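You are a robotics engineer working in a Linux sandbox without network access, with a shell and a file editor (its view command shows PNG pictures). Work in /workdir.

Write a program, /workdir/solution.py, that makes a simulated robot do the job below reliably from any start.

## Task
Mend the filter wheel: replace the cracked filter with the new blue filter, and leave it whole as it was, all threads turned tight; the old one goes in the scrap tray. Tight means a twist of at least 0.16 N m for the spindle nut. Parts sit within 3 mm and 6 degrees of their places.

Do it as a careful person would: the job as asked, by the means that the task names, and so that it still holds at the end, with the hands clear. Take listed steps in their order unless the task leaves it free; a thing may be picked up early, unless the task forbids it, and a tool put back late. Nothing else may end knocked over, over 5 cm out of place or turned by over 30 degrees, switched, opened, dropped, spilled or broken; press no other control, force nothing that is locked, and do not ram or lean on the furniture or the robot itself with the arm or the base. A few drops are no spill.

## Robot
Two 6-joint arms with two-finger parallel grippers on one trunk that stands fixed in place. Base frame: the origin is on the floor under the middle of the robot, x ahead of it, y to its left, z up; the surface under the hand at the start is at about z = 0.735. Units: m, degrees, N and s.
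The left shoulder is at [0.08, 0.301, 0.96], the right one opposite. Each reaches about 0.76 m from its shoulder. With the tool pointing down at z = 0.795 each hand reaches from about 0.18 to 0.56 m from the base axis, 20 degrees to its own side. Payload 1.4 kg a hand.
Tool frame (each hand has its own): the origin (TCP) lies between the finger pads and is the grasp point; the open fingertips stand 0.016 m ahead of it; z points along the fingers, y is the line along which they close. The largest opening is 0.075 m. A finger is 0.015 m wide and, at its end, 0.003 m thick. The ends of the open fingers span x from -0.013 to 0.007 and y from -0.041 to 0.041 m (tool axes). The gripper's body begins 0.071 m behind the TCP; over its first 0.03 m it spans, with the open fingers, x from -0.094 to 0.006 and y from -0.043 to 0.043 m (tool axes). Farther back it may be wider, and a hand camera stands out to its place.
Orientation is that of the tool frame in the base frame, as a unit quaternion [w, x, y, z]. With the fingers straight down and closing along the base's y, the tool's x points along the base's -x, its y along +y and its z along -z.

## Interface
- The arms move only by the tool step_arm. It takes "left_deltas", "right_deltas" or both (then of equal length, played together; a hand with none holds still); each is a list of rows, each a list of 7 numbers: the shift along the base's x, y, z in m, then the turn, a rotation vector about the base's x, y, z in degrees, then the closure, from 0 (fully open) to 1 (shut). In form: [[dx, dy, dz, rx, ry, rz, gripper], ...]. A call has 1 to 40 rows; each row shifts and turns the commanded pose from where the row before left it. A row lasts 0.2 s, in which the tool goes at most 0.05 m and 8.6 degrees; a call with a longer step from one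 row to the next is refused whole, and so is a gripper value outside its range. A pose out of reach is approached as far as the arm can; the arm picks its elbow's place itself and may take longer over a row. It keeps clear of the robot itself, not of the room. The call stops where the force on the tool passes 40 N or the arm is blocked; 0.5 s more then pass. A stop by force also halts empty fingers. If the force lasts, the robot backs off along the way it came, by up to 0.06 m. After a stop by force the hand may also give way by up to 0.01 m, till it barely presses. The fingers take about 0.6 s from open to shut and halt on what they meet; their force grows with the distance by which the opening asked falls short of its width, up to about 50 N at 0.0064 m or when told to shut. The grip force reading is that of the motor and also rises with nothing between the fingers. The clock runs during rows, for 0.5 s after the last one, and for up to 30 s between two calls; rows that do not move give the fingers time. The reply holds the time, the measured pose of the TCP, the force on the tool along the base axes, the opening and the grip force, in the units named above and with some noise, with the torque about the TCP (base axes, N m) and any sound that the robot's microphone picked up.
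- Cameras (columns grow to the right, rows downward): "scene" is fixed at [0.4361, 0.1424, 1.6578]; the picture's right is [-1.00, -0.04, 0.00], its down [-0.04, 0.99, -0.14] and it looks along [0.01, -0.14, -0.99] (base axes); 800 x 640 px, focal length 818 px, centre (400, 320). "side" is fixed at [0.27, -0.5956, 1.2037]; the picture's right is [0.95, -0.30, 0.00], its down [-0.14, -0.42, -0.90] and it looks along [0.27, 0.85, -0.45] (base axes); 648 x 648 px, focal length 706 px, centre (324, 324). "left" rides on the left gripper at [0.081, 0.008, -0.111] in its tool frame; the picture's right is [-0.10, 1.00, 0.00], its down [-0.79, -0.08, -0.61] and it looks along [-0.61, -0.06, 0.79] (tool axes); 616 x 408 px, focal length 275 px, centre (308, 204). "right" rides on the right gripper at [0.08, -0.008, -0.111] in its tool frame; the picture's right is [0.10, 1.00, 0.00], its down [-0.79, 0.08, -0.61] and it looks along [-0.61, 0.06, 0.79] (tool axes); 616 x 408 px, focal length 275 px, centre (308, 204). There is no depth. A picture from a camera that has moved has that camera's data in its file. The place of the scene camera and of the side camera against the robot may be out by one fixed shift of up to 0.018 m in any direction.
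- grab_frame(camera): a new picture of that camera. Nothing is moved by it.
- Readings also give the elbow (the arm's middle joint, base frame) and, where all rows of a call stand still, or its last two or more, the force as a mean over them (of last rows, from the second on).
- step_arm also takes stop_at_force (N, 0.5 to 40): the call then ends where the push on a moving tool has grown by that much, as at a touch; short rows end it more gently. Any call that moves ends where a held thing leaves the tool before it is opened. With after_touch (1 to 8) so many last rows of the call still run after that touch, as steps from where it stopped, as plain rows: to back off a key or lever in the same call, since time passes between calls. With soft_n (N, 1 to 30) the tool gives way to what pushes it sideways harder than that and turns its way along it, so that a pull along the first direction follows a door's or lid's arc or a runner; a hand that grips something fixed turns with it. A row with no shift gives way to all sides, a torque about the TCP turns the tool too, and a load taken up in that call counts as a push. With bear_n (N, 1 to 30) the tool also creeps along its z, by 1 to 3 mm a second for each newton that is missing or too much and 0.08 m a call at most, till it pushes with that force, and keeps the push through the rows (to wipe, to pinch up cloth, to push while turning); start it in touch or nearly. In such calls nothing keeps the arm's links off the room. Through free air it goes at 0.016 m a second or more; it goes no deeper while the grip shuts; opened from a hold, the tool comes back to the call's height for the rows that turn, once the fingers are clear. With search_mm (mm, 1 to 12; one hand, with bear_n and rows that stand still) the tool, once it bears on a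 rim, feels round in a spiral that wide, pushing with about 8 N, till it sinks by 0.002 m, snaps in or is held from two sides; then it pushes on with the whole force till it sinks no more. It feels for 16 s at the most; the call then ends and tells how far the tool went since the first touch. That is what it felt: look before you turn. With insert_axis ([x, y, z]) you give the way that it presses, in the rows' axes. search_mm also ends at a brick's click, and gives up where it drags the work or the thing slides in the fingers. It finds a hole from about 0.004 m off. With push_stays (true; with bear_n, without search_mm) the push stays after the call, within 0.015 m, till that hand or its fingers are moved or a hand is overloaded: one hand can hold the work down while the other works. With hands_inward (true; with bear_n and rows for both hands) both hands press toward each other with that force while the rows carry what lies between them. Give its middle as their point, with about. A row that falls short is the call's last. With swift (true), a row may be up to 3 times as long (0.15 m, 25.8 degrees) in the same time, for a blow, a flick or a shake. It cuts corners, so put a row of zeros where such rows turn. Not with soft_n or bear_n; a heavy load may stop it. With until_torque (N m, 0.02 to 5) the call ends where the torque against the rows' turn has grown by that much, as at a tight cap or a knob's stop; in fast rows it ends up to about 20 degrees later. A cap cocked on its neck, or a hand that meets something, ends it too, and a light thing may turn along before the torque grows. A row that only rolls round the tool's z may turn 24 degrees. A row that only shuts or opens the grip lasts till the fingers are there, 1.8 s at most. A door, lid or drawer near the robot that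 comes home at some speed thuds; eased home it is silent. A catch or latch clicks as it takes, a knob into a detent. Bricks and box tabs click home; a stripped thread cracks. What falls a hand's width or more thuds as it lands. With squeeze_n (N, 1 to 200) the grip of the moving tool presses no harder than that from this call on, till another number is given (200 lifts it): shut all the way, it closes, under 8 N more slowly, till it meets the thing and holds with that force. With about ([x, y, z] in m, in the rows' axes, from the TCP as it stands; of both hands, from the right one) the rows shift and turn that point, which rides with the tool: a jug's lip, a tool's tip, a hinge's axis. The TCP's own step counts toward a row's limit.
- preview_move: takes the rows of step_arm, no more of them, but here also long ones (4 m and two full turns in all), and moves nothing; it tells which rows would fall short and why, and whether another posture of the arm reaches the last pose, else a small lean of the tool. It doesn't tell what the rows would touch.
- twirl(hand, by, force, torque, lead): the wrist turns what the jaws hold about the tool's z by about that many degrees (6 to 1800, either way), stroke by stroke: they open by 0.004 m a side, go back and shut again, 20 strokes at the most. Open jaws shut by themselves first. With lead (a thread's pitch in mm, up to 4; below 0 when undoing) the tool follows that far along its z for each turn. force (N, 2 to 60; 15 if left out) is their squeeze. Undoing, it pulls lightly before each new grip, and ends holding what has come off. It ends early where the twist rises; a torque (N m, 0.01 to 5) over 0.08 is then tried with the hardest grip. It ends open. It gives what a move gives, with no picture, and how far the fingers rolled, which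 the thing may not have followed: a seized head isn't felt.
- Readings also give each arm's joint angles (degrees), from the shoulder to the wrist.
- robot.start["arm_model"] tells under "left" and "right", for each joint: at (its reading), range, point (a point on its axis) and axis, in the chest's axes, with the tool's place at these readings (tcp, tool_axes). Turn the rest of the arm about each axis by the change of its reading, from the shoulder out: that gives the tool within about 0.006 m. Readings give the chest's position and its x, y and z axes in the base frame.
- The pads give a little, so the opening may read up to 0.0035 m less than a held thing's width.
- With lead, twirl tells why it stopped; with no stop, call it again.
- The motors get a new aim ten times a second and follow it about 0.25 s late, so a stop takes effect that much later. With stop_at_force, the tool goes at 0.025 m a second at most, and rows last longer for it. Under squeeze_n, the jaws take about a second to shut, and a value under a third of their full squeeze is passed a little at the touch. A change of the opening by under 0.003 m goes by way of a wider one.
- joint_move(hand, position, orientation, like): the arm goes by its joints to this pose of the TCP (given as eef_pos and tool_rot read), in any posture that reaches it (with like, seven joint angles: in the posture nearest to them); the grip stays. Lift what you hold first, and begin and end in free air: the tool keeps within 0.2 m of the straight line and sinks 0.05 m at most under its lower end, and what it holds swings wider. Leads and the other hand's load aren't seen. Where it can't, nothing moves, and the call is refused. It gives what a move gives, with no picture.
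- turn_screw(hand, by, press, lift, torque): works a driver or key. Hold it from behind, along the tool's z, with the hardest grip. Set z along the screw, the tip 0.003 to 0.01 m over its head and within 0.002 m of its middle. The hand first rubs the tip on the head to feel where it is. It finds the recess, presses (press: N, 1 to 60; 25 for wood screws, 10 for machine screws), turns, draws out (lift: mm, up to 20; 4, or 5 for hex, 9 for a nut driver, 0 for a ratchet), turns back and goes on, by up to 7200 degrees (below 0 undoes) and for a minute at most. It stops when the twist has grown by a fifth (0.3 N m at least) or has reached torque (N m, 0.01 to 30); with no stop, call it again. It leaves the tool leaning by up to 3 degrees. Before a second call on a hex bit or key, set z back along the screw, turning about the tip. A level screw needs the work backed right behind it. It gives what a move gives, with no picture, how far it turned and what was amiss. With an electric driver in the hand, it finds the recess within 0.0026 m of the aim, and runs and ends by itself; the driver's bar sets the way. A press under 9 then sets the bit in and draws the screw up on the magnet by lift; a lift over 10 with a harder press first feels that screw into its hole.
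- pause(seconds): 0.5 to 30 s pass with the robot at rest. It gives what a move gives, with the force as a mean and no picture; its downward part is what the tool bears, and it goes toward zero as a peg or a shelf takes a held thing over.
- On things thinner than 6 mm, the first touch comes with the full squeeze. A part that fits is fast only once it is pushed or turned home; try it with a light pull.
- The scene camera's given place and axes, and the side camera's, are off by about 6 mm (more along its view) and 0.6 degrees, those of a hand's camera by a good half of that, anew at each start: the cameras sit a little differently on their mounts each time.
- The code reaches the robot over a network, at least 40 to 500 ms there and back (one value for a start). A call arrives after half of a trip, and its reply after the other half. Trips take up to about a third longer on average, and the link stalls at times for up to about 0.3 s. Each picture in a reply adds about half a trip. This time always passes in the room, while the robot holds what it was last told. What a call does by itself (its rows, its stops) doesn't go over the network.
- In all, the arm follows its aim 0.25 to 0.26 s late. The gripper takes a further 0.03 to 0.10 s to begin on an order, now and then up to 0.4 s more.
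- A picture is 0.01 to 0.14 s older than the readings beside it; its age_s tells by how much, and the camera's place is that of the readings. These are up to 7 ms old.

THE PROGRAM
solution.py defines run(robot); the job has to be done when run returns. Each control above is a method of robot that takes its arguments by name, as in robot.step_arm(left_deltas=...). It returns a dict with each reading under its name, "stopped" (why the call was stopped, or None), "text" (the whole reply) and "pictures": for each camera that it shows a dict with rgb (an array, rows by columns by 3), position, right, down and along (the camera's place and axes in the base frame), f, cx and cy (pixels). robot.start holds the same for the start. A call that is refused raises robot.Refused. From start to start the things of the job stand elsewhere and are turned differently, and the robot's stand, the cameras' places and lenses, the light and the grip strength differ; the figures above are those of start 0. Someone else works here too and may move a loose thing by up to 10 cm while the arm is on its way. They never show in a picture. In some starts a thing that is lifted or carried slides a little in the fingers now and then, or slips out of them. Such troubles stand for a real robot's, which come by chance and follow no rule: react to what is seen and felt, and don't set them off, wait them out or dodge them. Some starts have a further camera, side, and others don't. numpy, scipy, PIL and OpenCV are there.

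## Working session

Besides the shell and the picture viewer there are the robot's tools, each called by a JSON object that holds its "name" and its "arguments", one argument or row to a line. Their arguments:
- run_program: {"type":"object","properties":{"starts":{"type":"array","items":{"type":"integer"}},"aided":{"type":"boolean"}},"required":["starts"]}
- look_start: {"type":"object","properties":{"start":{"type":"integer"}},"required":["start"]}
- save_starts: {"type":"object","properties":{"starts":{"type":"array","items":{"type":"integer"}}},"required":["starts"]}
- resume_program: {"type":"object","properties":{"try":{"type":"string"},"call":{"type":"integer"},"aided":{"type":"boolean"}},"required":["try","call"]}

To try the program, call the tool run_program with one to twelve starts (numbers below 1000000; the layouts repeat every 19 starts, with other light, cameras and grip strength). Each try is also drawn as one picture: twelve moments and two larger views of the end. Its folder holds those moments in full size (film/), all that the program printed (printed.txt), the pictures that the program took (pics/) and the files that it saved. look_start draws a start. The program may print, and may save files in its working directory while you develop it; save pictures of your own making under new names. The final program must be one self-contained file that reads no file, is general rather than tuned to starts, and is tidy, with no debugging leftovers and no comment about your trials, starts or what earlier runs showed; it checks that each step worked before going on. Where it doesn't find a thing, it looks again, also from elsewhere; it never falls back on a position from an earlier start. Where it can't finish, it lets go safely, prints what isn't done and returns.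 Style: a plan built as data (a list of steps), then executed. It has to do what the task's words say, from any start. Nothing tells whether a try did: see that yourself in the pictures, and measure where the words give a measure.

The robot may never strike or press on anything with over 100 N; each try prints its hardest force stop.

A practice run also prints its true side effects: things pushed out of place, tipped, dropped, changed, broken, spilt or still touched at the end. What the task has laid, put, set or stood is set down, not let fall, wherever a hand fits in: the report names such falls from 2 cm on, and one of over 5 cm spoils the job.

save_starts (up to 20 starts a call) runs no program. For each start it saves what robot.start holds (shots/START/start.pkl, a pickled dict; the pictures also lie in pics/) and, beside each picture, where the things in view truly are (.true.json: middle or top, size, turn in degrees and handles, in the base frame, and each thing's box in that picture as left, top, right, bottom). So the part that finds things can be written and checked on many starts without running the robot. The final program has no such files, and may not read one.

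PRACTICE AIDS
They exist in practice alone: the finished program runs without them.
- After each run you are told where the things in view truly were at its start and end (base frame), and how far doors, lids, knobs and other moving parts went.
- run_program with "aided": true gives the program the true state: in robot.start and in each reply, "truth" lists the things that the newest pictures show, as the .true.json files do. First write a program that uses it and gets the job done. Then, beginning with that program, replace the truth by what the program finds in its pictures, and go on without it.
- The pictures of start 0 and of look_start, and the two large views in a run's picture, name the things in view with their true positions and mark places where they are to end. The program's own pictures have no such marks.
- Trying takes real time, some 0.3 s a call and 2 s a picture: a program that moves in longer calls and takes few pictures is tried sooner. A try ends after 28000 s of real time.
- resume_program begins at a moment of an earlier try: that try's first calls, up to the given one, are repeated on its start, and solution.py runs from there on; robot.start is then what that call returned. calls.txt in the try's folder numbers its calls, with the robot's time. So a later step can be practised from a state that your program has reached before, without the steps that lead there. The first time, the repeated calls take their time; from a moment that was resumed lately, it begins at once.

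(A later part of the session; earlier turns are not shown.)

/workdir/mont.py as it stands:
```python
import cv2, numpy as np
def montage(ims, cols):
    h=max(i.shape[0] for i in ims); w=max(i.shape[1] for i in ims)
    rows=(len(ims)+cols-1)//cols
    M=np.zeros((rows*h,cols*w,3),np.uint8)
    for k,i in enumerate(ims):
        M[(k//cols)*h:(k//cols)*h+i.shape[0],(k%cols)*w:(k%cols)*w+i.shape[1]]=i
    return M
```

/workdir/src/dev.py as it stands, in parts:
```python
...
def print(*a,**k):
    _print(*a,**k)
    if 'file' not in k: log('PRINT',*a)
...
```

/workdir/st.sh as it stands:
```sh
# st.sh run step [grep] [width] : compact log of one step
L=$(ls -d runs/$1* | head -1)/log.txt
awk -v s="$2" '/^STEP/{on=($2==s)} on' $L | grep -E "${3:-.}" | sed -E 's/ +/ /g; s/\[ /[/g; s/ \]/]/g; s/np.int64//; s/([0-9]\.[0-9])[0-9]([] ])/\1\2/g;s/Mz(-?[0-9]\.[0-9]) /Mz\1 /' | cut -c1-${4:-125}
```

{"name": "run_program", "arguments": {
  "starts": [0,1,2,3,4,6,7,8,9,10,24,62],
  "aided": true
}}

```text
start 0: the program ran to its end; ended at 1125 s after 723 calls; force stops 0; side effects: none; picture: runs/034_start0/film.png
truly, at the start (base frame, m): filter module middle [0.49, 0.202, 0.786], turned -94.0 degrees; blue filter middle [0.583, 0.045, 0.744], turned -150.0 degrees; baffle ring middle [0.445, 0.205, 0.786], turned -94.0 degrees; teal filter middle [0.465, 0.165, 0.776], turned -94.0 degrees; baffle ring middle [0.465, 0.165, 0.786], turned -94.0 degrees; green filter middle [0.51, 0.162, 0.776], turned -94.0 degrees; baffle ring middle [0.51, 0.162, 0.786], turned -94.0 degrees; yellow filter middle [0.535, 0.199, 0.776], turned -94.0 degrees; baffle ring middle [0.535, 0.199, 0.786], turned -94.0 degrees; red filter middle [0.515, 0.239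, 0.776], turned -94.0 degrees; baffle ring middle [0.515, 0.239, 0.786], turned -94.0 degrees; purple filter middle [0.47, 0.242, 0.776], turned -94.0 degrees; baffle ring middle [0.47, 0.242, 0.786], turned -94.0 degrees; wheel cover middle [0.49, 0.202, 0.801], turned -94.0 degrees; belt pulley middle [0.49, 0.202, 0.818], turned -94.0 degrees; spindle nut middle [0.49, 0.202, 0.834], turned -94.0 degrees
truly, at the end (base frame, m): filter module middle [0.49, 0.202, 0.786], turned -94.0 degrees; blue filter middle [0.445, 0.204, 0.776], turned -150.0 degrees; baffle ring middle [0.291, -0.436, 0.751], turned 86.0 degrees; teal filter middle [0.465, 0.164, 0.776], turned -94.0 degrees; baffle ring middle [0.465, 0.164, 0.786], turned -94.0 degrees; green filter middle [0.51, 0.162, 0.776], turned -94.0 degrees; baffle ring middle [0.509, 0.161, 0.786], turned -93.0 degrees; yellow filter middle [0.535, 0.199, 0.776], turned -94.0 degrees; baffle ring middle [0.535, 0.199, 0.786], turned -94.0 degrees; red filter middle [0.515, 0.239, 0.776], turned -94.0 degrees; baffle ring middle [0.514, 0.239, 0.786], turned -94.0 degrees; purple filter middle [0.47, 0.242, 0.776], turned -94.0 degrees; baffle ring middle [0.47, 0.242, 0.786], turned -94.0 degrees; wheel cover middle [0.49, 0.453, 0.745], turned -94.0 degrees; belt pulley middle [0.371, 0.255, 0.742], turned -89.0 degrees; spindle nut middle [0.4, 0.363, 0.744], turned -132.0 degrees
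DROP belt pulley at [391.87 249.57 106.46] rel [-96.52  52.65 106.46]
set aside belt pulley: the belt pulley slipped out of the fingers
rescue ends belt pulley False [369.08 250.73  -1.61] None [([0.371, 0.255, 0.742], 0)]
DROP baffle ring at [414.81 218.39  67.04] rel [-73.59  21.46  67.04]
fit baffle ring: the baffle ring slipped out of the fingers
rescue ends baffle ring True [510.6  146.57  31.76] None [([0.291, -0.436, 0.751], 90), ([0.509, 0.161, 0.786], 0)]
fit baffle ring: the baffle ring is not where it was
rescue ends baffle ring True [516.08 232.68  31.5 ] None [([0.514, 0.239, 0.786], 0)]
fit baffle ring: the baffle ring is not where it was
rescue ends baffle ring True [516.08 232.68  31.5 ] None [([0.514, 0.239, 0.786], 0)]
fit baffle ring: the fallen baffle ring is nowhere to be seen
rescue ends baffle ring True [516.08 232.68  31.5 ] None [([0.291, -0.436, 0.751], 90), ([0.514, 0.239, 0.786], 0)]
fit baffle ring: the fallen baffle ring is nowhere to be seen
Not done from fit baffle ring

start 1: the program ran to its end; ended at 1181 s after 978 calls; force stops 0; side effects: none; picture: runs/034_start1/film.png
truly, at the start (base frame, m): filter module middle [0.514, 0.092, 0.786], turned -55.0 degrees; blue filter middle [0.579, -0.062, 0.744], turned -6.0 degrees; baffle ring middle [0.477, 0.066, 0.786], turned -55.0 degrees; teal filter middle [0.518, 0.047, 0.776], turned -55.0 degrees; baffle ring middle [0.518, 0.047, 0.786], turned -55.0 degrees; green filter middle [0.555, 0.072, 0.776], turned -55.0 degrees; baffle ring middle [0.555, 0.072, 0.786], turned -55.0 degrees; yellow filter middle [0.551, 0.117, 0.776], turned -55.0 degrees; baffle ring middle [0.551, 0.117, 0.786], turned -55.0 degrees; red filter middle [0.51, 0.136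, 0.776], turned -55.0 degrees; baffle ring middle [0.51, 0.136, 0.786], turned -55.0 degrees; purple filter middle [0.473, 0.111, 0.776], turned -55.0 degrees; baffle ring middle [0.473, 0.111, 0.786], turned -55.0 degrees; wheel cover middle [0.514, 0.092, 0.801], turned -55.0 degrees; belt pulley middle [0.514, 0.092, 0.818], turned -55.0 degrees; spindle nut middle [0.514, 0.092, 0.834], turned -55.0 degrees
truly, at the end (base frame, m): filter module middle [0.514, 0.092, 0.786], turned -55.0 degrees; blue filter middle [0.477, 0.066, 0.776], turned -8.0 degrees; baffle ring middle [0.477, 0.066, 0.786], turned -54.0 degrees; teal filter middle [0.518, 0.047, 0.776], turned -55.0 degrees; baffle ring middle [0.518, 0.047, 0.786], turned -55.0 degrees; green filter middle [0.555, 0.073, 0.776], turned -55.0 degrees; baffle ring middle [0.554, 0.073, 0.786], turned -55.0 degrees; yellow filter middle [0.551, 0.117, 0.776], turned -55.0 degrees; baffle ring middle [0.551, 0.117, 0.786], turned -55.0 degrees; red filter middle [0.51, 0.137, 0.776], turned -55.0 degrees; baffle ring middle [0.51, 0.137, 0.786], turned -55.0 degrees; purple filter middle [0.473, 0.111, 0.776], turned -55.0 degrees; baffle ring middle [0.474, 0.111, 0.786], turned -55.0 degrees; wheel cover middle [0.514, 0.091, 0.801], turned -56.0 degrees; belt pulley middle [0.514, 0.091, 0.818], turned -51.0 degrees; spindle nut middle [0.514, 0.092, 0.834], turned -53.0 degrees
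DROP spindle nut at [431.66 241.41  83.55] rel [-77.95 130.62  83.55]
set aside spindle nut: the spindle nut slipped out of the fingers
rescue ends spindle nut False [432.91 241.68  -1.96] None [([0.437, 0.224, 0.744], 0)]
DROP belt pulley at [371.34 340.31  70.61] rel [-138.28  229.51   70.61]
set aside belt pulley: the belt pulley slipped out of the fingers
rescue ends belt pulley False [405.64 344.79  -1.84] None [([0.41, 0.324, 0.742], 0)]
DROP new filter at [399.88 -23.85  56.68] rel [-109.74 -134.64   56.68]
fit new filter: the new filter slipped out of the fingers
rescue ends new filter False [408.18 -27.25  -0.7 ] None [([0.414, -0.045, 0.744], 0)]
Done t=1181 calls=978 pics=243

start 2: the program ran to its end; ended at 654 s after 424 calls; force stops 2, the hardest at 149 N; side effects: none; picture: runs/034_start2/film.png
truly, at the start (base frame, m): filter module middle [0.512, 0.176, 0.786], turned -125.0 degrees; blue filter middle [0.564, -0.073, 0.744], turned 121.0 degrees; baffle ring middle [0.476, 0.202, 0.786], turned -125.0 degrees; teal filter middle [0.472, 0.157, 0.776], turned -125.0 degrees; baffle ring middle [0.472, 0.157, 0.786], turned -125.0 degrees; green filter middle [0.509, 0.132, 0.776], turned -125.0 degrees; baffle ring middle [0.509, 0.132, 0.786], turned -125.0 degrees; yellow filter middle [0.549, 0.151, 0.776], turned -125.0 degrees; baffle ring middle [0.549, 0.151, 0.786], turned -125.0 degrees; red filter middle [0.553, 0.195, 0.776], turned -125.0 degrees; baffle ring middle [0.553, 0.195, 0.786], turned -125.0 degrees; purple filter middle [0.516, 0.221, 0.776], turned -125.0 degrees; baffle ring middle [0.516, 0.221, 0.786], turned -125.0 degrees; wheel cover middle [0.512, 0.176, 0.801], turned -125.0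 degrees; belt pulley middle [0.512, 0.176, 0.818], turned -125.0 degrees; spindle nut middle [0.512, 0.176, 0.834], turned -125.0 degrees
truly, at the end (base frame, m): filter module middle [0.512, 0.176, 0.786], turned -125.0 degrees; blue filter middle [0.564, -0.073, 0.744], turned 121.0 degrees; baffle ring middle [0.476, 0.202, 0.786], turned -125.0 degrees; teal filter middle [0.472, 0.157, 0.776], turned -125.0 degrees; baffle ring middle [0.472, 0.157, 0.786], turned -125.0 degrees; green filter middle [0.509, 0.132, 0.776], turned -125.0 degrees; baffle ring middle [0.509, 0.132, 0.786], turned -125.0 degrees; yellow filter middle [0.549, 0.151, 0.776], turned -125.0 degrees; baffle ring middle [0.549, 0.151, 0.786], turned -125.0 degrees; red filter middle [0.553, 0.195, 0.776], turned -125.0 degrees; baffle ring middle [0.553, 0.195, 0.786], turned -125.0 degrees; purple filter middle [0.516, 0.221, 0.776], turned -125.0 degrees; baffle ring middle [0.516, 0.221, 0.786], turned -125.0 degrees; wheel cover middle [0.512, 0.176, 0.801], turned -125.0 degrees; belt pulley middle [0.512, 0.176, 0.818], turned -125.0 degrees; spindle nut middle [0.437, 0.336, 0.748], turned -20.0 degrees
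DROP spindle nut at [478.4  258.82  91.57] rel [-42.22  96.98  91.57]
set aside spindle nut: the spindle nut slipped out of the fingers
rescue ends spindle nut False [446.42 327.54  -9.91] None [([0.444, 0.338, 0.748], 90)]
set aside spindle nut: the left arm was stopped: stopped in row 3 (left hand): the force on the tool passed its limit at 42 N (the readings are from after the stop); the commanded pose is now the measured one
rescue ends spindle nut False [448.28 325.58 -11.19] None [([0.447, 0.338, 0.748], 90)]
set aside spindle nut: the left arm was stopped: stopped in row 4 (left hand): the force on the tool passed its limit at 149 N (the readings are from after the stop); the commanded pose is now the measured one
rescue ends spindle nut True [448.28 325.58 -11.19] None [([0.52, 0.322, 0.748], 90)]
set aside spindle nut: the spindle nut is not where it was
rescue ends spindle nut False [438.76 321.64   0.55] None [([0.437, 0.336, 0.748], 90)]
set aside spindle nut: the fingers do not get round the spindle nut
Not done from set aside spindle nut

start 3: the program ran to its end; ended at 1519 s after 1095 calls; force stops 0; side effects: none; picture: runs/034_start3/film.png
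truly, at the start (base frame, m): filter module middle [0.531, 0.198, 0.786], turned -142.0 degrees; blue filter middle [0.496, -0.033, 0.744], turned -43.0 degrees; baffle ring middle [0.503, 0.233, 0.786], turned -142.0 degrees; teal filter middle [0.486, 0.191, 0.776], turned -142.0 degrees; baffle ring middle [0.486, 0.191, 0.786], turned -142.0 degrees; green filter middle [0.514, 0.156, 0.776], turned -142.0 degrees; baffle ring middle [0.514, 0.156, 0.786], turned -142.0 degrees; yellow filter middle [0.559, 0.162, 0.776], turned -142.0 degrees; baffle ring middle [0.559, 0.162, 0.786], turned -142.0 degrees; red filter middle [0.575, 0.204, 0.776], turned -142.0 degrees; baffle ring middle [0.575, 0.204, 0.786], turned -142.0 degrees; purple filter middle [0.548, 0.239, 0.776], turned -142.0 degrees; baffle ring middle [0.548, 0.239, 0.786], turned -142.0 degrees; wheel cover middle [0.531, 0.198, 0.801], turned -142.0 degrees; belt pulley middle [0.531, 0.198, 0.818], turned -142.0 degrees; spindle nut middle [0.531, 0.198, 0.834], turned -142.0 degrees
truly, at the end (base frame, m): filter module middle [0.531, 0.198, 0.786], turned -142.0 degrees; blue filter middle [0.503, 0.233, 0.776], turned -43.0 degrees; baffle ring middle [0.504, 0.233, 0.786], turned -142.0 degrees; teal filter middle [0.487, 0.191, 0.776], turned -142.0 degrees; baffle ring middle [0.487, 0.191, 0.786], turned -142.0 degrees; green filter middle [0.515, 0.156, 0.776], turned -141.0 degrees; baffle ring middle [0.514, 0.156, 0.786], turned -141.0 degrees; yellow filter middle [0.559, 0.163, 0.776], turned -142.0 degrees; baffle ring middle [0.559, 0.162, 0.786], turned -141.0 degrees; red filter middle [0.575, 0.204, 0.776], turned -142.0 degrees; baffle ring middle [0.575, 0.204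, 0.786], turned -141.0 degrees; purple filter middle [0.548, 0.239, 0.776], turned -142.0 degrees; baffle ring middle [0.548, 0.239, 0.786], turned -142.0 degrees; wheel cover middle [0.531, 0.197, 0.801], turned -142.0 degrees; belt pulley middle [0.531, 0.197, 0.818], turned -142.0 degrees; spindle nut middle [0.531, 0.198, 0.834], turned -29.0 degrees
DROP belt pulley at [494.85 220.74 117.61] rel [-37.98  16.31 117.61]
set aside belt pulley: the belt pulley slipped out of the fingers
rescue ends belt pulley False [337.1  280.09  -1.65] None [([0.335, 0.274, 0.742], 0)]
DROP cracked filter at [421.53  67.3   88.57] rel [-111.3  -137.13   88.57]
scrap cracked filter: the cracked filter slipped out of the fingers
rescue ends cracked filter False [404.32  42.06  -9.54] None []
scrap cracked filter: the scrap tray is not where it was
scrap cracked filter: the scrap tray is not where it was
DROP spindle nut at [448.46 283.72  77.04] rel [-84.37  79.29  77.04]
fit spindle nut: the spindle nut slipped out of the fingers
rescue ends spindle nut False [448.75 284.05  -2.13] None [([0.447, 0.275, 0.744], 0)]
Done t=1519 calls=1095 pics=281

start 4: the program ran to its end; ended at 1080 s after 782 calls; force stops 3, the hardest at 40 N; side effects: none; picture: runs/034_start4/film.png
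truly, at the start (base frame, m): filter module middle [0.539, 0.208, 0.786], turned -97.0 degrees; blue filter middle [0.534, 0.041, 0.744], turned 63.0 degrees; baffle ring middle [0.494, 0.214, 0.786], turned -97.0 degrees; teal filter middle [0.511, 0.172, 0.776], turned -97.0 degrees; baffle ring middle [0.511, 0.172, 0.786], turned -97.0 degrees; green filter middle [0.556, 0.166, 0.776], turned -97.0 degrees; baffle ring middle [0.556, 0.166, 0.786], turned -97.0 degrees; yellow filter middle [0.583, 0.202, 0.776], turned -97.0 degrees; baffle ring middle [0.583, 0.202, 0.786], turned -97.0 degrees; red filter middle [0.566, 0.244, 0.776], turned -97.0 degrees; baffle ring middle [0.566, 0.244, 0.786], turned -97.0 degrees; purple filter middle [0.521, 0.249, 0.776], turned -97.0 degrees; baffle ring middle [0.521, 0.249, 0.786], turned -97.0 degrees; wheel cover middle [0.539, 0.208, 0.801], turned -97.0 degrees; belt pulley middle [0.539, 0.208, 0.818], turned -97.0 degrees; spindle nut middle [0.539, 0.208, 0.834], turned -97.0 degrees
truly, at the end (base frame, m): filter module middle [0.539, 0.208, 0.786], turned -97.0 degrees; blue filter middle [0.312, 0.208, 0.744], turned -96.0 degrees; baffle ring middle [0.332, 0.435, 0.743], turned -98.0 degrees; teal filter middle [0.512, 0.172, 0.776], turned -97.0 degrees; baffle ring middle [0.512, 0.172, 0.786], turned -97.0 degrees; green filter middle [0.556, 0.166, 0.776], turned -97.0 degrees; baffle ring middle [0.556, 0.166, 0.786], turned -97.0 degrees; yellow filter middle [0.583, 0.202, 0.776], turned -97.0 degrees; baffle ring middle [0.583, 0.203, 0.786], turned -98.0 degrees; red filter middle [0.566, 0.244, 0.776], turned -97.0 degrees; baffle ring middle [0.565, 0.244, 0.786], turned -97.0 degrees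; purple filter middle [0.521, 0.249, 0.776], turned -97.0 degrees; baffle ring middle [0.521, 0.249, 0.786], turned -98.0 degrees; wheel cover middle [0.481, 0.438, 0.745], turned -97.0 degrees; belt pulley middle [0.301, 0.374, 0.742], turned -103.0 degrees; spindle nut middle [0.346, 0.273, 0.744], turned -68.0 degrees
DROP spindle nut at [437.36 292.69  85.1 ] rel [-87.24  74.01  85.1 ]
set aside spindle nut: the spindle nut slipped out of the fingers
rescue ends spindle nut False [472.98 289.83  23.32] None [([0.486, 0.282, 0.766], 180)]
set aside spindle nut: the fingers do not get round the spindle nut
rescue ends spindle nut False [332.92 286.88  -9.17] None [([0.348, 0.273, 0.748], 90)]
set aside spindle nut: the fingers do not get round the spindle nut
rescue ends spindle nut False [331.36 285.8   -9.35] None [([0.348, 0.273, 0.748], 90)]
set aside spindle nut: the fingers do not get round the spindle nut
rescue ends spindle nut False [332.8  285.09  -0.35] None [([0.346, 0.273, 0.744], 0)]
DROP new filter at [498.09 144.53  82.43] rel [-26.51 -74.15  82.43]
fit new filter: the new filter slipped out of the fingers
rescue ends new filter False [293.   224.49  -3.2 ] None [([0.312, 0.208, 0.744], 180)]
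fit new filter: the fingers do not get round the new filter
rescue ends new filter False [293.75 225.08  -3.68] None [([0.312, 0.208, 0.744], 180)]
fit new filter: the fingers do not get round the new filter
rescue ends new filter False [294.1  225.96  -4.96] None [([0.312, 0.208, 0.744], 180)]
fit new filter: the fingers do not get round the new filter
rescue ends new filter False [294.28 225.42  -3.47] None [([0.312, 0.208, 0.744], 180)]
fit new filter: the fingers do not get round the new filter
Not done from fit new filter

start 6: the program ran to its end; ended at 1464 s after 1103 calls; force stops 0; side effects: none; picture: runs/034_start6/film.png
truly, at the start (base frame, m): filter module middle [0.545, 0.126, 0.786], turned -77.0 degrees; blue filter middle [0.541, -0.026, 0.744], turned 30.0 degrees; baffle ring middle [0.502, 0.116, 0.786], turned -77.0 degrees; teal filter middle [0.532, 0.083, 0.776], turned -77.0 degrees; baffle ring middle [0.532, 0.083, 0.786], turned -77.0 degrees; green filter middle [0.576, 0.093, 0.776], turned -77.0 degrees; baffle ring middle [0.576, 0.093, 0.786], turned -77.0 degrees; yellow filter middle [0.589, 0.136, 0.776], turned -77.0 degrees; baffle ring middle [0.589, 0.136, 0.786], turned -77.0 degrees; red filter middle [0.558, 0.169, 0.776], turned -77.0 degrees; baffle ring middle [0.558, 0.169, 0.786], turned -77.0 degrees; purple filter middle [0.515, 0.159, 0.776], turned -77.0 degrees; baffle ring middle [0.515, 0.159, 0.786], turned -77.0 degrees; wheel cover middle [0.545, 0.126, 0.801], turned -77.0 degrees; belt pulley middle [0.545, 0.126, 0.818], turned -77.0 degrees; spindle nut middle [0.545, 0.126, 0.834], turned -77.0 degrees
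truly, at the end (base frame, m): filter module middle [0.545, 0.126, 0.786], turned -77.0 degrees; blue filter middle [0.501, 0.115, 0.776], turned 76.0 degrees; baffle ring middle [0.501, 0.115, 0.786], turned -77.0 degrees; teal filter middle [0.532, 0.083, 0.776], turned -77.0 degrees; baffle ring middle [0.533, 0.083, 0.786], turned -77.0 degrees; green filter middle [0.576, 0.093, 0.776], turned -77.0 degrees; baffle ring middle [0.576, 0.093, 0.786], turned -77.0 degrees; yellow filter middle [0.589, 0.136, 0.776], turned -77.0 degrees; baffle ring middle [0.589, 0.136, 0.786], turned -77.0 degrees; red filter middle [0.558, 0.169, 0.776], turned -77.0 degrees; baffle ring middle [0.558, 0.168, 0.786], turned -77.0 degrees; purple filter middle [0.515, 0.158, 0.776], turned -77.0 degrees; baffle ring middle [0.515, 0.158, 0.786], turned -77.0 degrees; wheel cover middle [0.545, 0.125, 0.801], turned -77.0 degrees; belt pulley middle [0.545, 0.126, 0.818], turned -71.0 degrees; spindle nut middle [0.545, 0.126, 0.834], turned 12.0 degrees
DROP spindle nut at [411.71 289.59  68.39] rel [-132.05  174.5    68.39]
set aside spindle nut: the spindle nut slipped out of the fingers
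rescue ends spindle nut False [415.05 292.43  -2.17] None [([0.42, 0.302, 0.744], 0)]
fit new filter: the new filter has moved
DROP belt pulley at [435.99 263.24  64.68] rel [-107.77  148.15   64.68]
fit belt pulley: the belt pulley slipped out of the fingers
rescue ends belt pulley False [441.31 261.54  -2.03] None [([0.443, 0.271, 0.742], 0)]
DROP spindle nut at [438.   259.9   38.47] rel [-105.76  144.81   38.47]
fit spindle nut: the spindle nut slipped out of the fingers
rescue ends spindle nut False [441.65 263.79  -2.97] None [([0.443, 0.276, 0.744], 0)]
Done t=1464 calls=1103 pics=274

start 7: the program ran to its end; ended at 666 s after 475 calls; force stops 1, the hardest at 48 N; side effects: none; picture: runs/034_start7/film.png
truly, at the start (base frame, m): filter module middle [0.528, 0.209, 0.786], turned -24.0 degrees; blue filter middle [0.381, 0.11, 0.744], turned 146.0 degrees; baffle ring middle [0.51, 0.167, 0.786], turned -24.0 degrees; teal filter middle [0.555, 0.172, 0.776], turned -24.0 degrees; baffle ring middle [0.555, 0.172, 0.786], turned -24.0 degrees; green filter middle [0.573, 0.213, 0.776], turned -24.0 degrees; baffle ring middle [0.573, 0.213, 0.786], turned -24.0 degrees; yellow filter middle [0.547, 0.25, 0.776], turned -24.0 degrees; baffle ring middle [0.547, 0.25, 0.786], turned -24.0 degrees; red filter middle [0.502, 0.245, 0.776], turned -24.0 degrees; baffle ring middle [0.502, 0.245, 0.786], turned -24.0 degrees; purple filter middle [0.484, 0.204, 0.776], turned -24.0 degrees; baffle ring middle [0.484, 0.204, 0.786], turned -24.0 degrees; wheel cover middle [0.528, 0.209, 0.801], turned -24.0 degrees; belt pulley middle [0.528, 0.209, 0.818], turned -24.0 degrees; spindle nut middle [0.528, 0.209, 0.834], turned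 -24.0 degrees
truly, at the end (base frame, m): filter module middle [0.536, 0.205, 0.786], turned -24.0 degrees; blue filter middle [0.381, 0.11, 0.744], turned 146.0 degrees; baffle ring middle [0.365, 0.245, 0.743], turned 98.0 degrees; teal filter middle [0.562, 0.168, 0.776], turned -25.0 degrees; baffle ring middle [0.562, 0.169, 0.786], turned -24.0 degrees; green filter middle [0.581, 0.209, 0.776], turned -24.0 degrees; baffle ring middle [0.58, 0.21, 0.786], turned -25.0 degrees; yellow filter middle [0.554, 0.246, 0.776], turned -24.0 degrees; baffle ring middle [0.554, 0.246, 0.786], turned -24.0 degrees; red filter middle [0.512, 0.242, 0.781], turned -32.0 degrees; baffle ring middle [0.504, 0.243, 0.787], turned -48.0 degrees; purple filter middle [0.491, 0.2, 0.776], turned -23.0 degrees; baffle ring middle [0.491, 0.2, 0.786], turned -23.0 degrees; wheel cover middle [0.442, 0.452, 0.745], turned -24.0 degrees; belt pulley middle [0.292, 0.423, 0.742], turned -23.0 degrees; spindle nut middle [0.354, 0.362, 0.744], turned 91.0 degrees
DROP baffle ring at [444.55 207.82  86.9 ] rel [-91.54   4.4   86.9 ]
set aside baffle ring: the baffle ring slipped out of the fingers
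rescue ends baffle ring False [372.42 242.1   -1.73] None [([0.366, 0.244, 0.75], 90), ([0.495, 0.248, 0.787], 56)]
set aside baffle ring: the left arm was stopped: stopped in row 7 (left hand): the force on the tool passed its limit at 48 N (the readings are from after the stop); the commanded pose is now the measured one
rescue ends baffle ring False [368.79 241.6   -4.36] None [([0.365, 0.245, 0.743], 0), ([0.504, 0.243, 0.787], 56)]
set aside baffle ring: the fingers do not get round the baffle ring
rescue ends baffle ring False [368.38 242.75  -4.29] None [([0.365, 0.245, 0.743], 0), ([0.504, 0.243, 0.787], 56)]
set aside baffle ring: the fingers do not get round the baffle ring
rescue ends baffle ring False [368.6  243.39  -3.92] None [([0.365, 0.245, 0.743], 0), ([0.504, 0.243, 0.787], 56)]
set aside baffle ring: the fingers do not get round the baffle ring
Not done from set aside baffle ring

start 8: the program ran to its end; ended at 871 s after 617 calls; force stops 0; side effects: fw cracked was dropped, not set down; picture: runs/034_start8/film.png
truly, at the start (base frame, m): filter module middle [0.495, 0.144, 0.786], turned -87.0 degrees; blue filter middle [0.54, -0.018, 0.744], turned 46.0 degrees; baffle ring middle [0.45, 0.141, 0.786], turned -87.0 degrees; teal filter middle [0.475, 0.103, 0.776], turned -87.0 degrees; baffle ring middle [0.475, 0.103, 0.786], turned -87.0 degrees; green filter middle [0.52, 0.106, 0.776], turned -87.0 degrees; baffle ring middle [0.52, 0.106, 0.786], turned -87.0 degrees; yellow filter middle [0.54, 0.146, 0.776], turned -87.0 degrees; baffle ring middle [0.54, 0.146, 0.786], turned -87.0 degrees; red filter middle [0.516, 0.184, 0.776], turned -87.0 degrees; baffle ring middle [0.516, 0.184, 0.786],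 turned -87.0 degrees; purple filter middle [0.471, 0.181, 0.776], turned -87.0 degrees; baffle ring middle [0.471, 0.181, 0.786], turned -87.0 degrees; wheel cover middle [0.495, 0.144, 0.801], turned -87.0 degrees; belt pulley middle [0.495, 0.144, 0.818], turned -87.0 degrees; spindle nut middle [0.495, 0.144, 0.834], turned -87.0 degrees
truly, at the end (base frame, m): filter module middle [0.495, 0.143, 0.786], turned -87.0 degrees; blue filter middle [0.54, -0.018, 0.744], turned 46.0 degrees; baffle ring middle [0.357, 0.275, 0.743], turned -87.0 degrees; teal filter middle [0.475, 0.103, 0.776], turned -87.0 degrees; baffle ring middle [0.475, 0.104, 0.786], turned -87.0 degrees; green filter middle [0.519, 0.106, 0.776], turned -87.0 degrees; baffle ring middle [0.519, 0.106, 0.786], turned -87.0 degrees; yellow filter middle [0.54, 0.146, 0.776], turned -87.0 degrees; baffle ring middle [0.54, 0.146, 0.786], turned -87.0 degrees; red filter middle [0.516, 0.184, 0.776], turned -87.0 degrees; baffle ring middle [0.515, 0.183, 0.786], turned -87.0 degrees; purple filter middle [0.471, 0.181, 0.776], turned -87.0 degrees; baffle ring middle [0.471, 0.181, 0.786], turned -87.0 degrees; wheel cover middle [0.303, 0.485, 0.745], turned -87.0 degrees; belt pulley middle [0.42, 0.413, 0.742], turned -87.0 degrees; spindle nut middle [0.357, 0.353, 0.744], turned 23.0 degrees
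DROP cracked filter at [416.67  57.53  77.55] rel [-83.   -92.48  77.55]
scrap cracked filter: the cracked filter slipped out of the fingers
rescue ends cracked filter True [402.61  26.36  75.64] None []
scrap cracked filter: the fallen cracked filter is nowhere to be seen
rescue ends cracked filter True [402.61  26.36  75.64] None []
scrap cracked filter: the fallen cracked filter is nowhere to be seen
rescue ends cracked filter True [402.61  26.36  75.64] None []
scrap cracked filter: the fallen cracked filter is nowhere to be seen
rescue ends cracked filter False [ 795.16 -205.25    1.09] None []
scrap cracked filter: the cracked filter is out of reach
Not done from scrap cracked filter

start 9: the program ran to its end; ended at 1489 s after 984 calls; force stops 0; side effects: none; picture: runs/034_start9/film.png
truly, at the start (base frame, m): filter module middle [0.539, 0.185, 0.786], turned -87.0 degrees; blue filter middle [0.689, -0.205, 0.744], turned 105.0 degrees; baffle ring middle [0.494, 0.183, 0.786], turned -87.0 degrees; teal filter middle [0.519, 0.145, 0.776], turned -87.0 degrees; baffle ring middle [0.519, 0.145, 0.786], turned -87.0 degrees; green filter middle [0.564, 0.147, 0.776], turned -87.0 degrees; baffle ring middle [0.564, 0.147, 0.786], turned -87.0 degrees; yellow filter middle [0.584, 0.187, 0.776], turned -87.0 degrees; baffle ring middle [0.584, 0.187, 0.786], turned -87.0 degrees; red filter middle [0.56, 0.225, 0.776], turned -87.0 degrees; baffle ring middle [0.56, 0.225, 0.786], turned -87.0 degrees; purple filter middle [0.515, 0.223, 0.776], turned -87.0 degrees; baffle ring middle [0.515, 0.223, 0.786], turned -87.0 degrees; wheel cover middle [0.539, 0.185, 0.801], turned -87.0 degrees; belt pulley middle [0.539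, 0.185, 0.818], turned -87.0 degrees; spindle nut middle [0.539, 0.185, 0.834], turned -87.0 degrees
truly, at the end (base frame, m): filter module middle [0.539, 0.185, 0.786], turned -87.0 degrees; blue filter middle [0.494, 0.183, 0.776], turned -156.0 degrees; baffle ring middle [0.494, 0.183, 0.786], turned -89.0 degrees; teal filter middle [0.519, 0.144, 0.776], turned -87.0 degrees; baffle ring middle [0.519, 0.144, 0.786], turned -86.0 degrees; green filter middle [0.564, 0.147, 0.776], turned -87.0 degrees; baffle ring middle [0.563, 0.147, 0.786], turned -86.0 degrees; yellow filter middle [0.584, 0.187, 0.776], turned -87.0 degrees; baffle ring middle [0.584, 0.186, 0.786], turned -87.0 degrees; red filter middle [0.56, 0.225, 0.776], turned -88.0 degrees; baffle ring middle [0.561, 0.225, 0.786], turned -88.0 degrees; purple filter middle [0.515, 0.223, 0.776], turned -87.0 degrees; baffle ring middle [0.516, 0.223, 0.786], turned -87.0 degrees; wheel cover middle [0.54, 0.185, 0.801], turned -87.0 degrees; belt pulley middle [0.54, 0.185, 0.818], turned -88.0 degrees; spindle nut middle [0.539, 0.185, 0.834], turned 83.0 degrees
DROP spindle nut at [472.87 244.85  97.72] rel [-58.6   61.36  97.72]
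set aside spindle nut: the spindle nut slipped out of the fingers
rescue ends spindle nut False [361.14 360.76   0.02] None [([0.371, 0.362, 0.744], 0)]
DROP wheel cover at [490.74 359.75 117.87] rel [-40.73 176.26 117.87]
set aside wheel cover: the wheel cover slipped out of the fingers
rescue ends wheel cover False [490.1  360.18   1.2 ] None [([0.501, 0.362, 0.745], 0)]
DROP cracked filter at [396.87   8.8   48.1 ] rel [-134.6  -174.69   48.1 ]
scrap cracked filter: the cracked filter slipped out of the fingers
rescue ends cracked filter False [469.7   34.55  -0.  ] None []
Done t=1489 calls=984 pics=238

start 10: the program ran to its end; ended at 836 s after 602 calls; force stops 0; side effects: none; picture: runs/034_start10/film.png
truly, at the start (base frame, m): filter module middle [0.517, 0.167, 0.786], turned -118.0 degrees; blue filter middle [0.643, -0.03, 0.744], turned 171.0 degrees; baffle ring middle [0.478, 0.188, 0.786], turned -118.0 degrees; teal filter middle [0.479, 0.143, 0.776], turned -118.0 degrees; baffle ring middle [0.479, 0.143, 0.786], turned -118.0 degrees; green filter middle [0.519, 0.122, 0.776], turned -118.0 degrees; baffle ring middle [0.519, 0.122, 0.786], turned -118.0 degrees; yellow filter middle [0.557, 0.146, 0.776], turned -118.0 degrees; baffle ring middle [0.557, 0.146, 0.786], turned -118.0 degrees; red filter middle [0.555, 0.191, 0.776], turned -118.0 degrees; baffle ring middle [0.555, 0.191, 0.786], turned -118.0 degrees; purple filter middle [0.516, 0.212, 0.776], turned -118.0 degrees; baffle ring middle [0.516, 0.212, 0.786], turned -118.0 degrees; wheel cover middle [0.517, 0.167, 0.801], turned -118.0 degrees; belt pulley middle [0.517, 0.167, 0.818], turned -118.0 degrees; spindle nut middle [0.517, 0.167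, 0.834], turned -118.0 degrees
truly, at the end (base frame, m): filter module middle [0.517, 0.167, 0.786], turned -118.0 degrees; blue filter middle [0.477, 0.188, 0.776], turned 171.0 degrees; baffle ring middle [0.477, 0.188, 0.786], turned -118.0 degrees; teal filter middle [0.479, 0.142, 0.776], turned -117.0 degrees; baffle ring middle [0.479, 0.142, 0.786], turned -115.0 degrees; green filter middle [0.519, 0.122, 0.776], turned -118.0 degrees; baffle ring middle [0.519, 0.122, 0.786], turned -118.0 degrees; yellow filter middle [0.557, 0.146, 0.776], turned -118.0 degrees; baffle ring middle [0.557, 0.146, 0.786], turned -118.0 degrees; red filter middle [0.556, 0.191, 0.776], turned -120.0 degrees; baffle ring middle [0.556, 0.191, 0.786], turned -121.0 degrees; purple filter middle [0.516, 0.212, 0.776], turned -118.0 degrees; baffle ring middle [0.516, 0.211, 0.786], turned -118.0 degrees; wheel cover middle [0.426, 0.083, 0.761], turned -119.0 degrees; belt pulley middle [0.471, 0.417, 0.742], turned -118.0 degrees; spindle nut middle [0.423, 0.348, 0.744], turned -2.0 degrees
DROP wheel cover at [451.32 116.98 118.34] rel [-76.96 -70.8  118.34]
set aside wheel cover: the wheel cover slipped out of the fingers
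rescue ends wheel cover False [ 285.21 -510.78   -0.08] None [([0.426, 0.083, 0.761], 15)]
set aside wheel cover: the fingers do not get round the wheel cover
rescue ends wheel cover False [ 285.21 -510.78   -0.08] None [([0.426, 0.083, 0.761], 15)]
fit wheel cover: the wheel cover is not where it was
fit wheel cover: the wheel cover has moved
fit wheel cover: the wheel cover is not where it was
fit wheel cover: the wheel cover has moved
fit wheel cover: the wheel cover is not where it was
Not done from fit wheel cover

start 24: the program ran to its end; ended at 1475 s after 1267 calls; force stops 0; side effects: none; picture: runs/034_start24/film.png
truly, at the start (base frame, m): filter module middle [0.541, 0.162, 0.786], turned -86.0 degrees; blue filter middle [0.76, 0.084, 0.744], turned 83.0 degrees; baffle ring middle [0.496, 0.159, 0.786], turned -86.0 degrees; teal filter middle [0.521, 0.121, 0.776], turned -86.0 degrees; baffle ring middle [0.521, 0.121, 0.786], turned -86.0 degrees; green filter middle [0.566, 0.124, 0.776], turned -86.0 degrees; baffle ring middle [0.566, 0.124, 0.786], turned -86.0 degrees; yellow filter middle [0.586, 0.165, 0.776], turned -86.0 degrees; baffle ring middle [0.586, 0.165, 0.786], turned -86.0 degrees; red filter middle [0.561, 0.202, 0.776], turned -86.0 degrees; baffle ring middle [0.561, 0.202, 0.786], turned -86.0 degrees; purple filter middle [0.516, 0.199, 0.776], turned -86.0 degrees; baffle ring middle [0.516, 0.199, 0.786], turned -86.0 degrees; wheel cover middle [0.541, 0.162, 0.801], turned -86.0 degrees; belt pulley middle [0.541, 0.162, 0.818], turned -86.0 degrees; spindle nut middle [0.541, 0.162, 0.834], turned -86.0 degrees
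truly, at the end (base frame, m): filter module middle [0.541, 0.162, 0.786], turned -86.0 degrees; blue filter middle [0.497, 0.159, 0.776], turned 71.0 degrees; baffle ring middle [0.497, 0.158, 0.786], turned -86.0 degrees; teal filter middle [0.521, 0.121, 0.776], turned -86.0 degrees; baffle ring middle [0.521, 0.122, 0.786], turned -86.0 degrees; green filter middle [0.566, 0.124, 0.776], turned -86.0 degrees; baffle ring middle [0.566, 0.125, 0.786], turned -86.0 degrees; yellow filter middle [0.586, 0.165, 0.776], turned -86.0 degrees; baffle ring middle [0.586, 0.165, 0.786], turned -86.0 degrees; red filter middle [0.561, 0.202, 0.776], turned -86.0 degrees; baffle ring middle [0.561, 0.202, 0.786], turned -86.0 degrees; purple filter middle [0.516, 0.199, 0.776], turned -86.0 degrees; baffle ring middle [0.516, 0.199, 0.786], turned -86.0 degrees; wheel cover middle [0.542, 0.162, 0.801], turned -86.0 degrees; belt pulley middle [0.542, 0.162, 0.818], turned -73.0 degrees; spindle nut middle [0.541, 0.162, 0.834], turned 14.0 degrees
DROP belt pulley at [468.7  308.79  92.73] rel [-48.39 130.56  92.73]
set aside belt pulley: the belt pulley slipped out of the fingers
rescue ends belt pulley False [460.54 324.11  -1.18] None [([0.486, 0.309, 0.742], 0)]
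DROP cracked filter at [388.86  -7.34  77.41] rel [-128.22 -185.57   77.41]
scrap cracked filter: the cracked filter slipped out of the fingers
rescue ends cracked filter False [382.46  -5.34   1.59] None []
DROP spindle nut at [469.57 233.19  97.56] rel [-47.51  54.96  97.56]
fit spindle nut: the spindle nut slipped out of the fingers
rescue ends spindle nut False [297.8  329.67  -1.55] None []
Done t=1475 calls=1267 pics=304

start 62: the program ran to its end; ended at 843 s after 528 calls; force stops 0; side effects: none; picture: runs/034_start62/film.png
truly, at the start (base frame, m): filter module middle [0.541, 0.162, 0.786], turned -86.0 degrees; blue filter middle [0.76, 0.084, 0.744], turned 83.0 degrees; baffle ring middle [0.496, 0.159, 0.786], turned -86.0 degrees; teal filter middle [0.521, 0.121, 0.776], turned -86.0 degrees; baffle ring middle [0.521, 0.121, 0.786], turned -86.0 degrees; green filter middle [0.566, 0.124, 0.776], turned -86.0 degrees; baffle ring middle [0.566, 0.124, 0.786], turned -86.0 degrees; yellow filter middle [0.586, 0.165, 0.776], turned -86.0 degrees; baffle ring middle [0.586, 0.165, 0.786], turned -86.0 degrees; red filter middle [0.561, 0.202, 0.776], turned -86.0 degrees; baffle ring middle [0.561, 0.202, 0.786], turned -86.0 degrees; purple filter middle [0.516, 0.199, 0.776], turned -86.0 degrees; baffle ring middle [0.516, 0.199, 0.786], turned -86.0 degrees; wheel cover middle [0.541, 0.162, 0.801], turned -86.0 degrees; belt pulley middle [0.541, 0.162, 0.818], turned -86.0 degrees; spindle nut middle [0.541, 0.162, 0.834], turned -86.0 degrees
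truly, at the end (base frame, m): filter module middle [0.541, 0.162, 0.786], turned -86.0 degrees; blue filter middle [0.76, 0.084, 0.744], turned 83.0 degrees; baffle ring middle [0.475, 0.402, 0.743], turned -86.0 degrees; teal filter middle [0.521, 0.121, 0.776], turned -86.0 degrees; baffle ring middle [0.521, 0.122, 0.786], turned -86.0 degrees; green filter middle [0.566, 0.125, 0.776], turned -86.0 degrees; baffle ring middle [0.566, 0.125, 0.786], turned -11.0 degrees; yellow filter middle [0.586, 0.165, 0.776], turned -86.0 degrees; baffle ring middle [0.586, 0.165, 0.786], turned -85.0 degrees; red filter middle [0.561, 0.202, 0.776], turned -86.0 degrees; baffle ring middle [0.56, 0.202, 0.786], turned -86.0 degrees; purple filter middle [0.516, 0.199, 0.776], turned -86.0 degrees; baffle ring middle [0.516, 0.199, 0.786], turned -86.0 degrees; wheel cover middle [0.621, 0.051, 0.759], turned -119.0 degrees; belt pulley middle [0.503, 0.307, 0.742], turned -86.0 degrees; spindle nut middle [0.461, 0.323, 0.744], turned -18.0 degrees
DROP belt pulley at [518.2  316.    82.63] rel [-40.26 160.47  82.63]
set aside belt pulley: the belt pulley slipped out of the fingers
rescue ends belt pulley False [519.36 300.29  -0.69] None [([0.503, 0.307, 0.742], 0)]
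DROP wheel cover at [601.23  74.76 113.66] rel [ 42.77 -80.77 113.66]
fit new filter: the wheel cover slipped out of the fingers
rescue ends wheel cover False [650.36  40.96   0.15] None [([0.621, 0.051, 0.759], 13)]
fit new filter: the wheel cover has moved
fit new filter: the left arm was stopped: stopped in row 2 (left hand): the arm was blocked; the commanded pose is now the measured one
fit new filter: the wheel cover is not where it was
fit new filter: the wheel cover has moved
Not done from fit new filter
```

```bash
cd /workdir; sh st.sh 034_start2 2 . 175 | grep -v "fit \|near" | awk '/slipped/{on=1} on' | head -75
```

```text
PRINT set aside spindle nut: the spindle nut slipped out of the fingers
 199 t311 l jaws n1 cmd[0. 0. 0.] got[-0. -0.1 0.1] at[-55.7 125.9 105.5] y44 l10 F[-0.2 0. -0.4] Mz-0.0 w34.3
 200 t314 l recover n11 cmd[-0.6 0.0 54.4] got[0.1 -0.0 54.3] at[-55.6 125.8 159.8] y44 l10 F[0.9 -0.7 -1.3] Mz0.0 w34.3
 201 t317 l travel n11 cmd[-194.1 143.2 83.2] got[-193.7 132.5 86.5] at[-249.4 258.3 246.4] y0 l0 F[1.6 1.1 0.9] Mz0.0 w34.3
 202 look#47 scene pictures
 203 t319 l jaws n1 cmd[0. 0. 0.] got[-0.0 -0.4 -0.3] at[-249.4 257.9 246.1] y-0 l0 F[1.1 -0.1 -0.1] Mz0.0 w74.8
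 204 t322 l travel n13 cmd[26.7 -267.9 -159.5] got[25.4 -253.8 -162.3] at[-223.9 4.0 83.7] y0 l20 F[-0.7 0.6 1.9] Mz0.0 w74.8
 205 look#48 left examine
 206 t323 l jaws n1 cmd[0. 0. 0.] got[0.1 0. -0.4] at[-223.7 4.0 83.3] y0 l20 F[0.3 -0.1 2.] Mz-0.0 w74.8
 207 t326 l travel n9 cmd[5.2 -0.7 0.0] got[4.7 -1.3 0.3] at[-218.9 2.7 83.6] y-59 l20 F[-1.8 -0.1 -0.5] Mz0.0 w74.8
 208 look#49 left examine
 identify spindle nut at[298.8 166.0 735.] span0.02: False False heading0 0.1s
 209 t327 l jaws n1 cmd[0. 0. 0.] got[0.1 -0. -0.] at[-218.8 2.7 83.6] y-59 l20 F[-2.4 -0.2 -1.] Mz-0.0 w74.8
 210 t331 l travel n13 cmd[139.7 148.5 -6.4] got[139.3 144.0 -5.8] at[-79.5 146.7 77.7] y30 l12 F[-4.9 -1. 0.6] Mz-0.0 w74.8
 211 t332 l travel n1 cmd[0.3 -0.5 -9.4] got[0.2 -0.5 -9.4] at[-79.2 146.2 68.2] y30 l12 F[-0.6 0.2 1.3] Mz-0.0 w74.8
 212 look#50 left examine
 213 t333 l jaws n1 cmd[0. 0. 0.] got[-0.4 0.2 -0.4] at[-79.6 146.4 67.8] y30 l12 F[0.1 0.3 -0.3] Mz-0.0 w74.8
 214 t335 l travel n9 cmd[2.4 -18.6 0.7] got[0.1 -17.2 0.7] at[-79.4 129.2 68.5] y-30 l12 F[3.6 0.2 -0.4] Mz0.0 w74.8
 215 look#51 left examine
 identify spindle nut at[425.8 299.2 735.] span0.02: False False heading0 0.1s
 216 t337 l jaws n1 cmd[0. 0. 0.] got[-0.2 -0.3 -0.1] at[-79.6 128.9 68.3] y-30 l12 F[1.9 1.2 -0.4] Mz0.0 w74.8
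 217 t338 l travel n1 cmd[-0.1 0. 10.0] got[-0.2 -0.4 8.6] at[-79.9 128.4 76.9] y-30 l12 F[0.1 0.7 -1.8] Mz0.0 w74.8
 218 t340 l travel n10 cmd[194.9 -116.3 65.4] got[205.9 -108.7 60.9] at[125.9 19.7 137.9] y25 l44 F[-8.3 2.6 0.5] Mz-0.0 w74.8
 219 look#52 left examine
 220 t342 l jaws n1 cmd[0. 0. 0.] got[0.3 -0.0 0.4] at[126.2 19.6 138.3] y25 l44 F[-2.2 0.5 1.4] Mz-0.0 w74.8
 221 t344 l travel n9 cmd[14.7 148.4 -3.2] got[-2.9 130.9 -0.4] at[123.2 150.5 137.8] y-36 l44 F[-3.5 -1.2 6.7] Mz0.2 w74.1
 222 look#53 left examine
 identify spindle nut at[773.5 243.6 735.] span0.02: False False heading0 1.8s
 223 look#54 side pictures
 module share0.9 n425 tries1 d[-6.9 -2.9 4.3] turn[-0.3 0.0 -0.0]
 224 t348 l jaws n1 cmd[0. 0. 0.] got[0. 0.1 -0.2] at[123.2 150.6 137.6] y-36 l44 F[-5.2 -2.9 7.] Mz0.2 w74.1
 225 t351 l travel n11 cmd[-137.2 16.3 -73.4] got[-128.1 26.3 -68.3] at[-4.8 177.0 69.3] y32 l13 F[3.6 0.8 -0.3] Mz-0.0 w74.9
 226 look#55 left examine
 227 t352 l jaws n1 cmd[0. 0. 0.] got[-0.5 0.0 -0.5] at[-5.3 177.1 68.7] y32 l13 F[1.2 0.6 1.2] Mz-0.0 w74.9
 228 t354 l travel n9 cmd[-6.2 -30.5 -0.1] got[-7.9 -28.4 -3.7] at[-13.3 148.6 65.0] y-27 l12 F[2.5 1. -1.2] Mz0.0 w74.9
 229 look#56 left examine
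 identify spindle nut at[491.2 316.9 735.] span0.02: 2 [-0.4 6.1 1.] heading-0 5.9s
 choose spindle nut [0.4 0.3]->[0.4 0.3]: (np.float64(1.2538058436644406), ('left', (0), 10)) 0.2s
 230 t366 l jaws n1 cmd[0. 0. 0.] got[0.1 -0.6 1.9] at[-13.2 148.0 66.9] y-27 l12 F[2. 0.6 0.8] Mz-0.0 w39.5
 231 t368 l travel n4 cmd[-18.6 14.4 7.8] got[-17.7 12.3 7.0] at[-30.9 160.3 74.0] y-0 l10 F[-1.5 -1.3 -0.4] Mz0.0 w39.5
 232 look#57 left close_in
 spindle nut share0.6 n68 tries5 d[-1.8 1.9 0.3] turn[0.4 0.3 -0.]
 233 t369 l close_in n3 cmd[-1.4 3.0 -23.1] got[-1.4 2.9 -20.7] at[-32.4 163.2 53.2] y0 l10 F[0.4 0.4 0.8] Mz-0.0 w39.5
 234 look#58 left close_in
 spindle nut share0.6 n75 tries5 d[-0.0 -0.4 0.5] turn[0.2 -0.0 0.0]
 235 t371 l close_in n2 cmd[-0.2 -0.3 -13.9] got[-0.2 -0.7 -14.2] at[-32.6 162.4 39.0] y-0 l10 F[-3.6 -1.3 1.6] Mz0.0 w39.5
 236 look#59 left close_in
 237 t373 l close_in n3 cmd[-0.0 0.4 -10.8] got[-0.8 1.0 -11.8] at[-33.5 163.5 27.2] y0 l10 F[-4.5 -1.6 0.7] Mz0.0 w39.5
 238 look#60 left close_in
 239 t374 l close_in n2 cmd[0.6 -0.3 -7.0] got[0.1 -0.4 -6.8] at[-33.3 163.1 20.4] y-0 l10 F[-2.3 0.7 1.8] Mz0.0 w39.5
 240 look#61 left close_in
 241 t376 l close_in n1 cmd[0.5 -1. -0.0] got[1.7 -0.5 0.4] at[-31.6 162.5 20.9] y-0 l10 F[-4.3 0.5 0.1] Mz-0.0 w39.5
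 242 look#62 left close_in
 243 t377 l jaws n1 cmd[0. 0. 0.] got[-1.3 -0.7 -1.3] at[-32.9 161.8 19.5] y0 l10 F[-2.4 -0.2 0.6] Mz-0.0 w25.0
 244 look#63 left take_hold
 245 t379 l pick n5 cmd[-0.2 -0.0 20.0] got[-0.1 -0.1 19.2] at[-33.1 161.6 38.8] y0 l10 F[-0.6 0.8 -2.3] Mz0.0 w25.0
 246 t381 l travel n3 cmd[-48.9 -2.3 24.1] got[-48.9 -3.6 24.3] at[-82.1 158.0 63.1] y0 l9 F[4.1 -0.4 -1.] Mz0.0 w25.0
 247 look#64 left set_down
 belief-truth spindle nut [-6.2 1.8 1.9] tilt179/0.4
 248 t383 l set_down n3 cmd[0.2 0.2 -16.9] got[0.9 0.9 -15.2] at[-81.2 158.9 47.9] y-0 l10 F[-1.1 -1.8 0.2] Mz0.0 w25.0
 249 t384 l feel n1 cmd[0.0 0. -2.2] got[-0.1 -0.2 -2.3] at[-81.3 158.7 45.5] y-0 l10 F[-4.5 -1.4 2.2] Mz0.0 w25.0
 250 t384 l feel n1 cmd[0.0 0. -2.2] got[0.3 0.3 -1.8] at[-80.9 159.0 43.7] y-0 l10 F[-0.1 -0.7 1.2] Mz-0.0 w25.0
 251 t385 l feel n1 cmd[0.0 0. -2.2] got[-0.1 -0.2 -2.2] at[-81.1 158.7 41.5] y-0 l10 F[0.9 -0.3 -0.6] Mz0.0 w25.0
 252 t386 l feel n1 cmd[0.0 0. -2.2] got[-0.0 0.1 -1.8] at[-81.1 158.9 39.7] y-0 l10 F[0.3 0.2 0.7] Mz0.0 w25.0
 253 t387 l feel n1 cmd[0.0 0. -2.2] got[-0.3 0.3 -2.5] at[-81.4 159.3 37.2] y-0 l10 F[0.3 -0.4 1.4] Mz0.0 w25.0
 254 t388 l feel n1 cmd[0.0 0. -2.2] got[0.5 -0.2 -2.7] at[-80.8 159.0 34.4] y-0 l10 F[-1.5 -0.8 0.6] Mz0.0 w25.0
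 255 t389 l feel n1 cmd[0.0 0. -2.2] got[-0.5 0.1 -1.6] at[-81.4 159.2 32.8] y-0 l10 F[0.6 -0.6 0.5] Mz0.0 w25.0
 256 t390 l feel n1 cmd[0.0 0. -2.2] got[0.0 -0.1 -2.4] at[-81.3 159.1 30.4] y-0 l10 F[0.8 -0.7 0.4] Mz0.0 w25.0
 257 t391 l feel n1 cmd[0.0 0. -2.2] got[-0.5 0.1 -2.3] at[-81.8 159.3 28.0] y-0 l10 F[0.1 -0.2 1.4] Mz0.0 w25.0
 258 t392 l feel n1 cmd[0.0 0. -2.2] got[-0.1 -0.1 -1.6] at[-81.9 159.2 26.4] y-0 l10 F[-1.4 -1.5 0.5] Mz0.0 w25.0
 259 t393 l feel n1 cmd[0.0 0. -2.2] got[0.7 0.5 -2.2] at[-81.2 159.7 24.1] y-0 l10 F[-0.3 0.6 1.7] Mz-0.0 w25.0
 260 t394 l feel n1 cmd[0.0 0. -2.2] got[0.1 0.1 -2.8] at[-81.0 159.8 21.3] y-0 l10 F[-2.3 -0.3 0.6] Mz0.0 w25.0
 261 t395 l feel n1 cmd[0.0 0. -2.2] got[-0.2 -0.8 -2.3] at[-81.2 158.9 18.9] y-0 l10 F[-1.3 0.2 2.1] Mz0.0 w25.0
 262 t396 l feel n1 cmd[0.0 0. -2.2] got[-0.2 0.0 -0.5] at[-81.4 159.0 18.4] y-0 l10 F[-1.5 -0.2 5.7] Mz0.0 w25.0
 263 t396 l feel n1 cmd[0.0 0. -2.2] got[-0.0 -0.2 -0.4] at[-81.5 158.7 18.0] y-0 l10 F[-3.6 -0.1 11.3] Mz-0.0 w25.0
```

```bash
cd /workdir; ls runs/034_start2/film runs/034_start4/film runs/034_start7/film; python3 -c "
import cv2
from mont import montage
import glob
ims=[cv2.imread(sorted(glob.glob('runs/034_start%d/film/*'%s))[i]) for s,i in ((4,9),(4,10),(7,10),(2,10))]
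print([i.shape for i in ims])
cv2.imwrite('v/a.png',montage([cv2.resize(i,None,fx=.8,fy=.8) for i in ims],2))"
```

```text
runs/034_start2/film:
00_0s.png
01_26s.png
02_49s.png
03_88s.png
04_121s.png
05_175s.png
06_224s.png
07_314s.png
08_374s.png
09_517s.png
10_587s.png
11_654s.png

runs/034_start4/film:
00_0s.png
01_25s.png
02_77s.png
03_113s.png
04_172s.png
05_245s.png
06_388s.png
07_550s.png
08_679s.png
09_794s.png
10_961s.png
11_1080s.png

runs/034_start7/film:
00_0s.png
01_26s.png
02_52s.png
03_92s.png
04_118s.png
05_171s.png
06_217s.png
07_303s.png
08_375s.png
09_508s.png
10_599s.png
11_666s.png
[(400, 640, 3), (400, 640, 3), (400, 640, 3), (400, 640, 3)]
```

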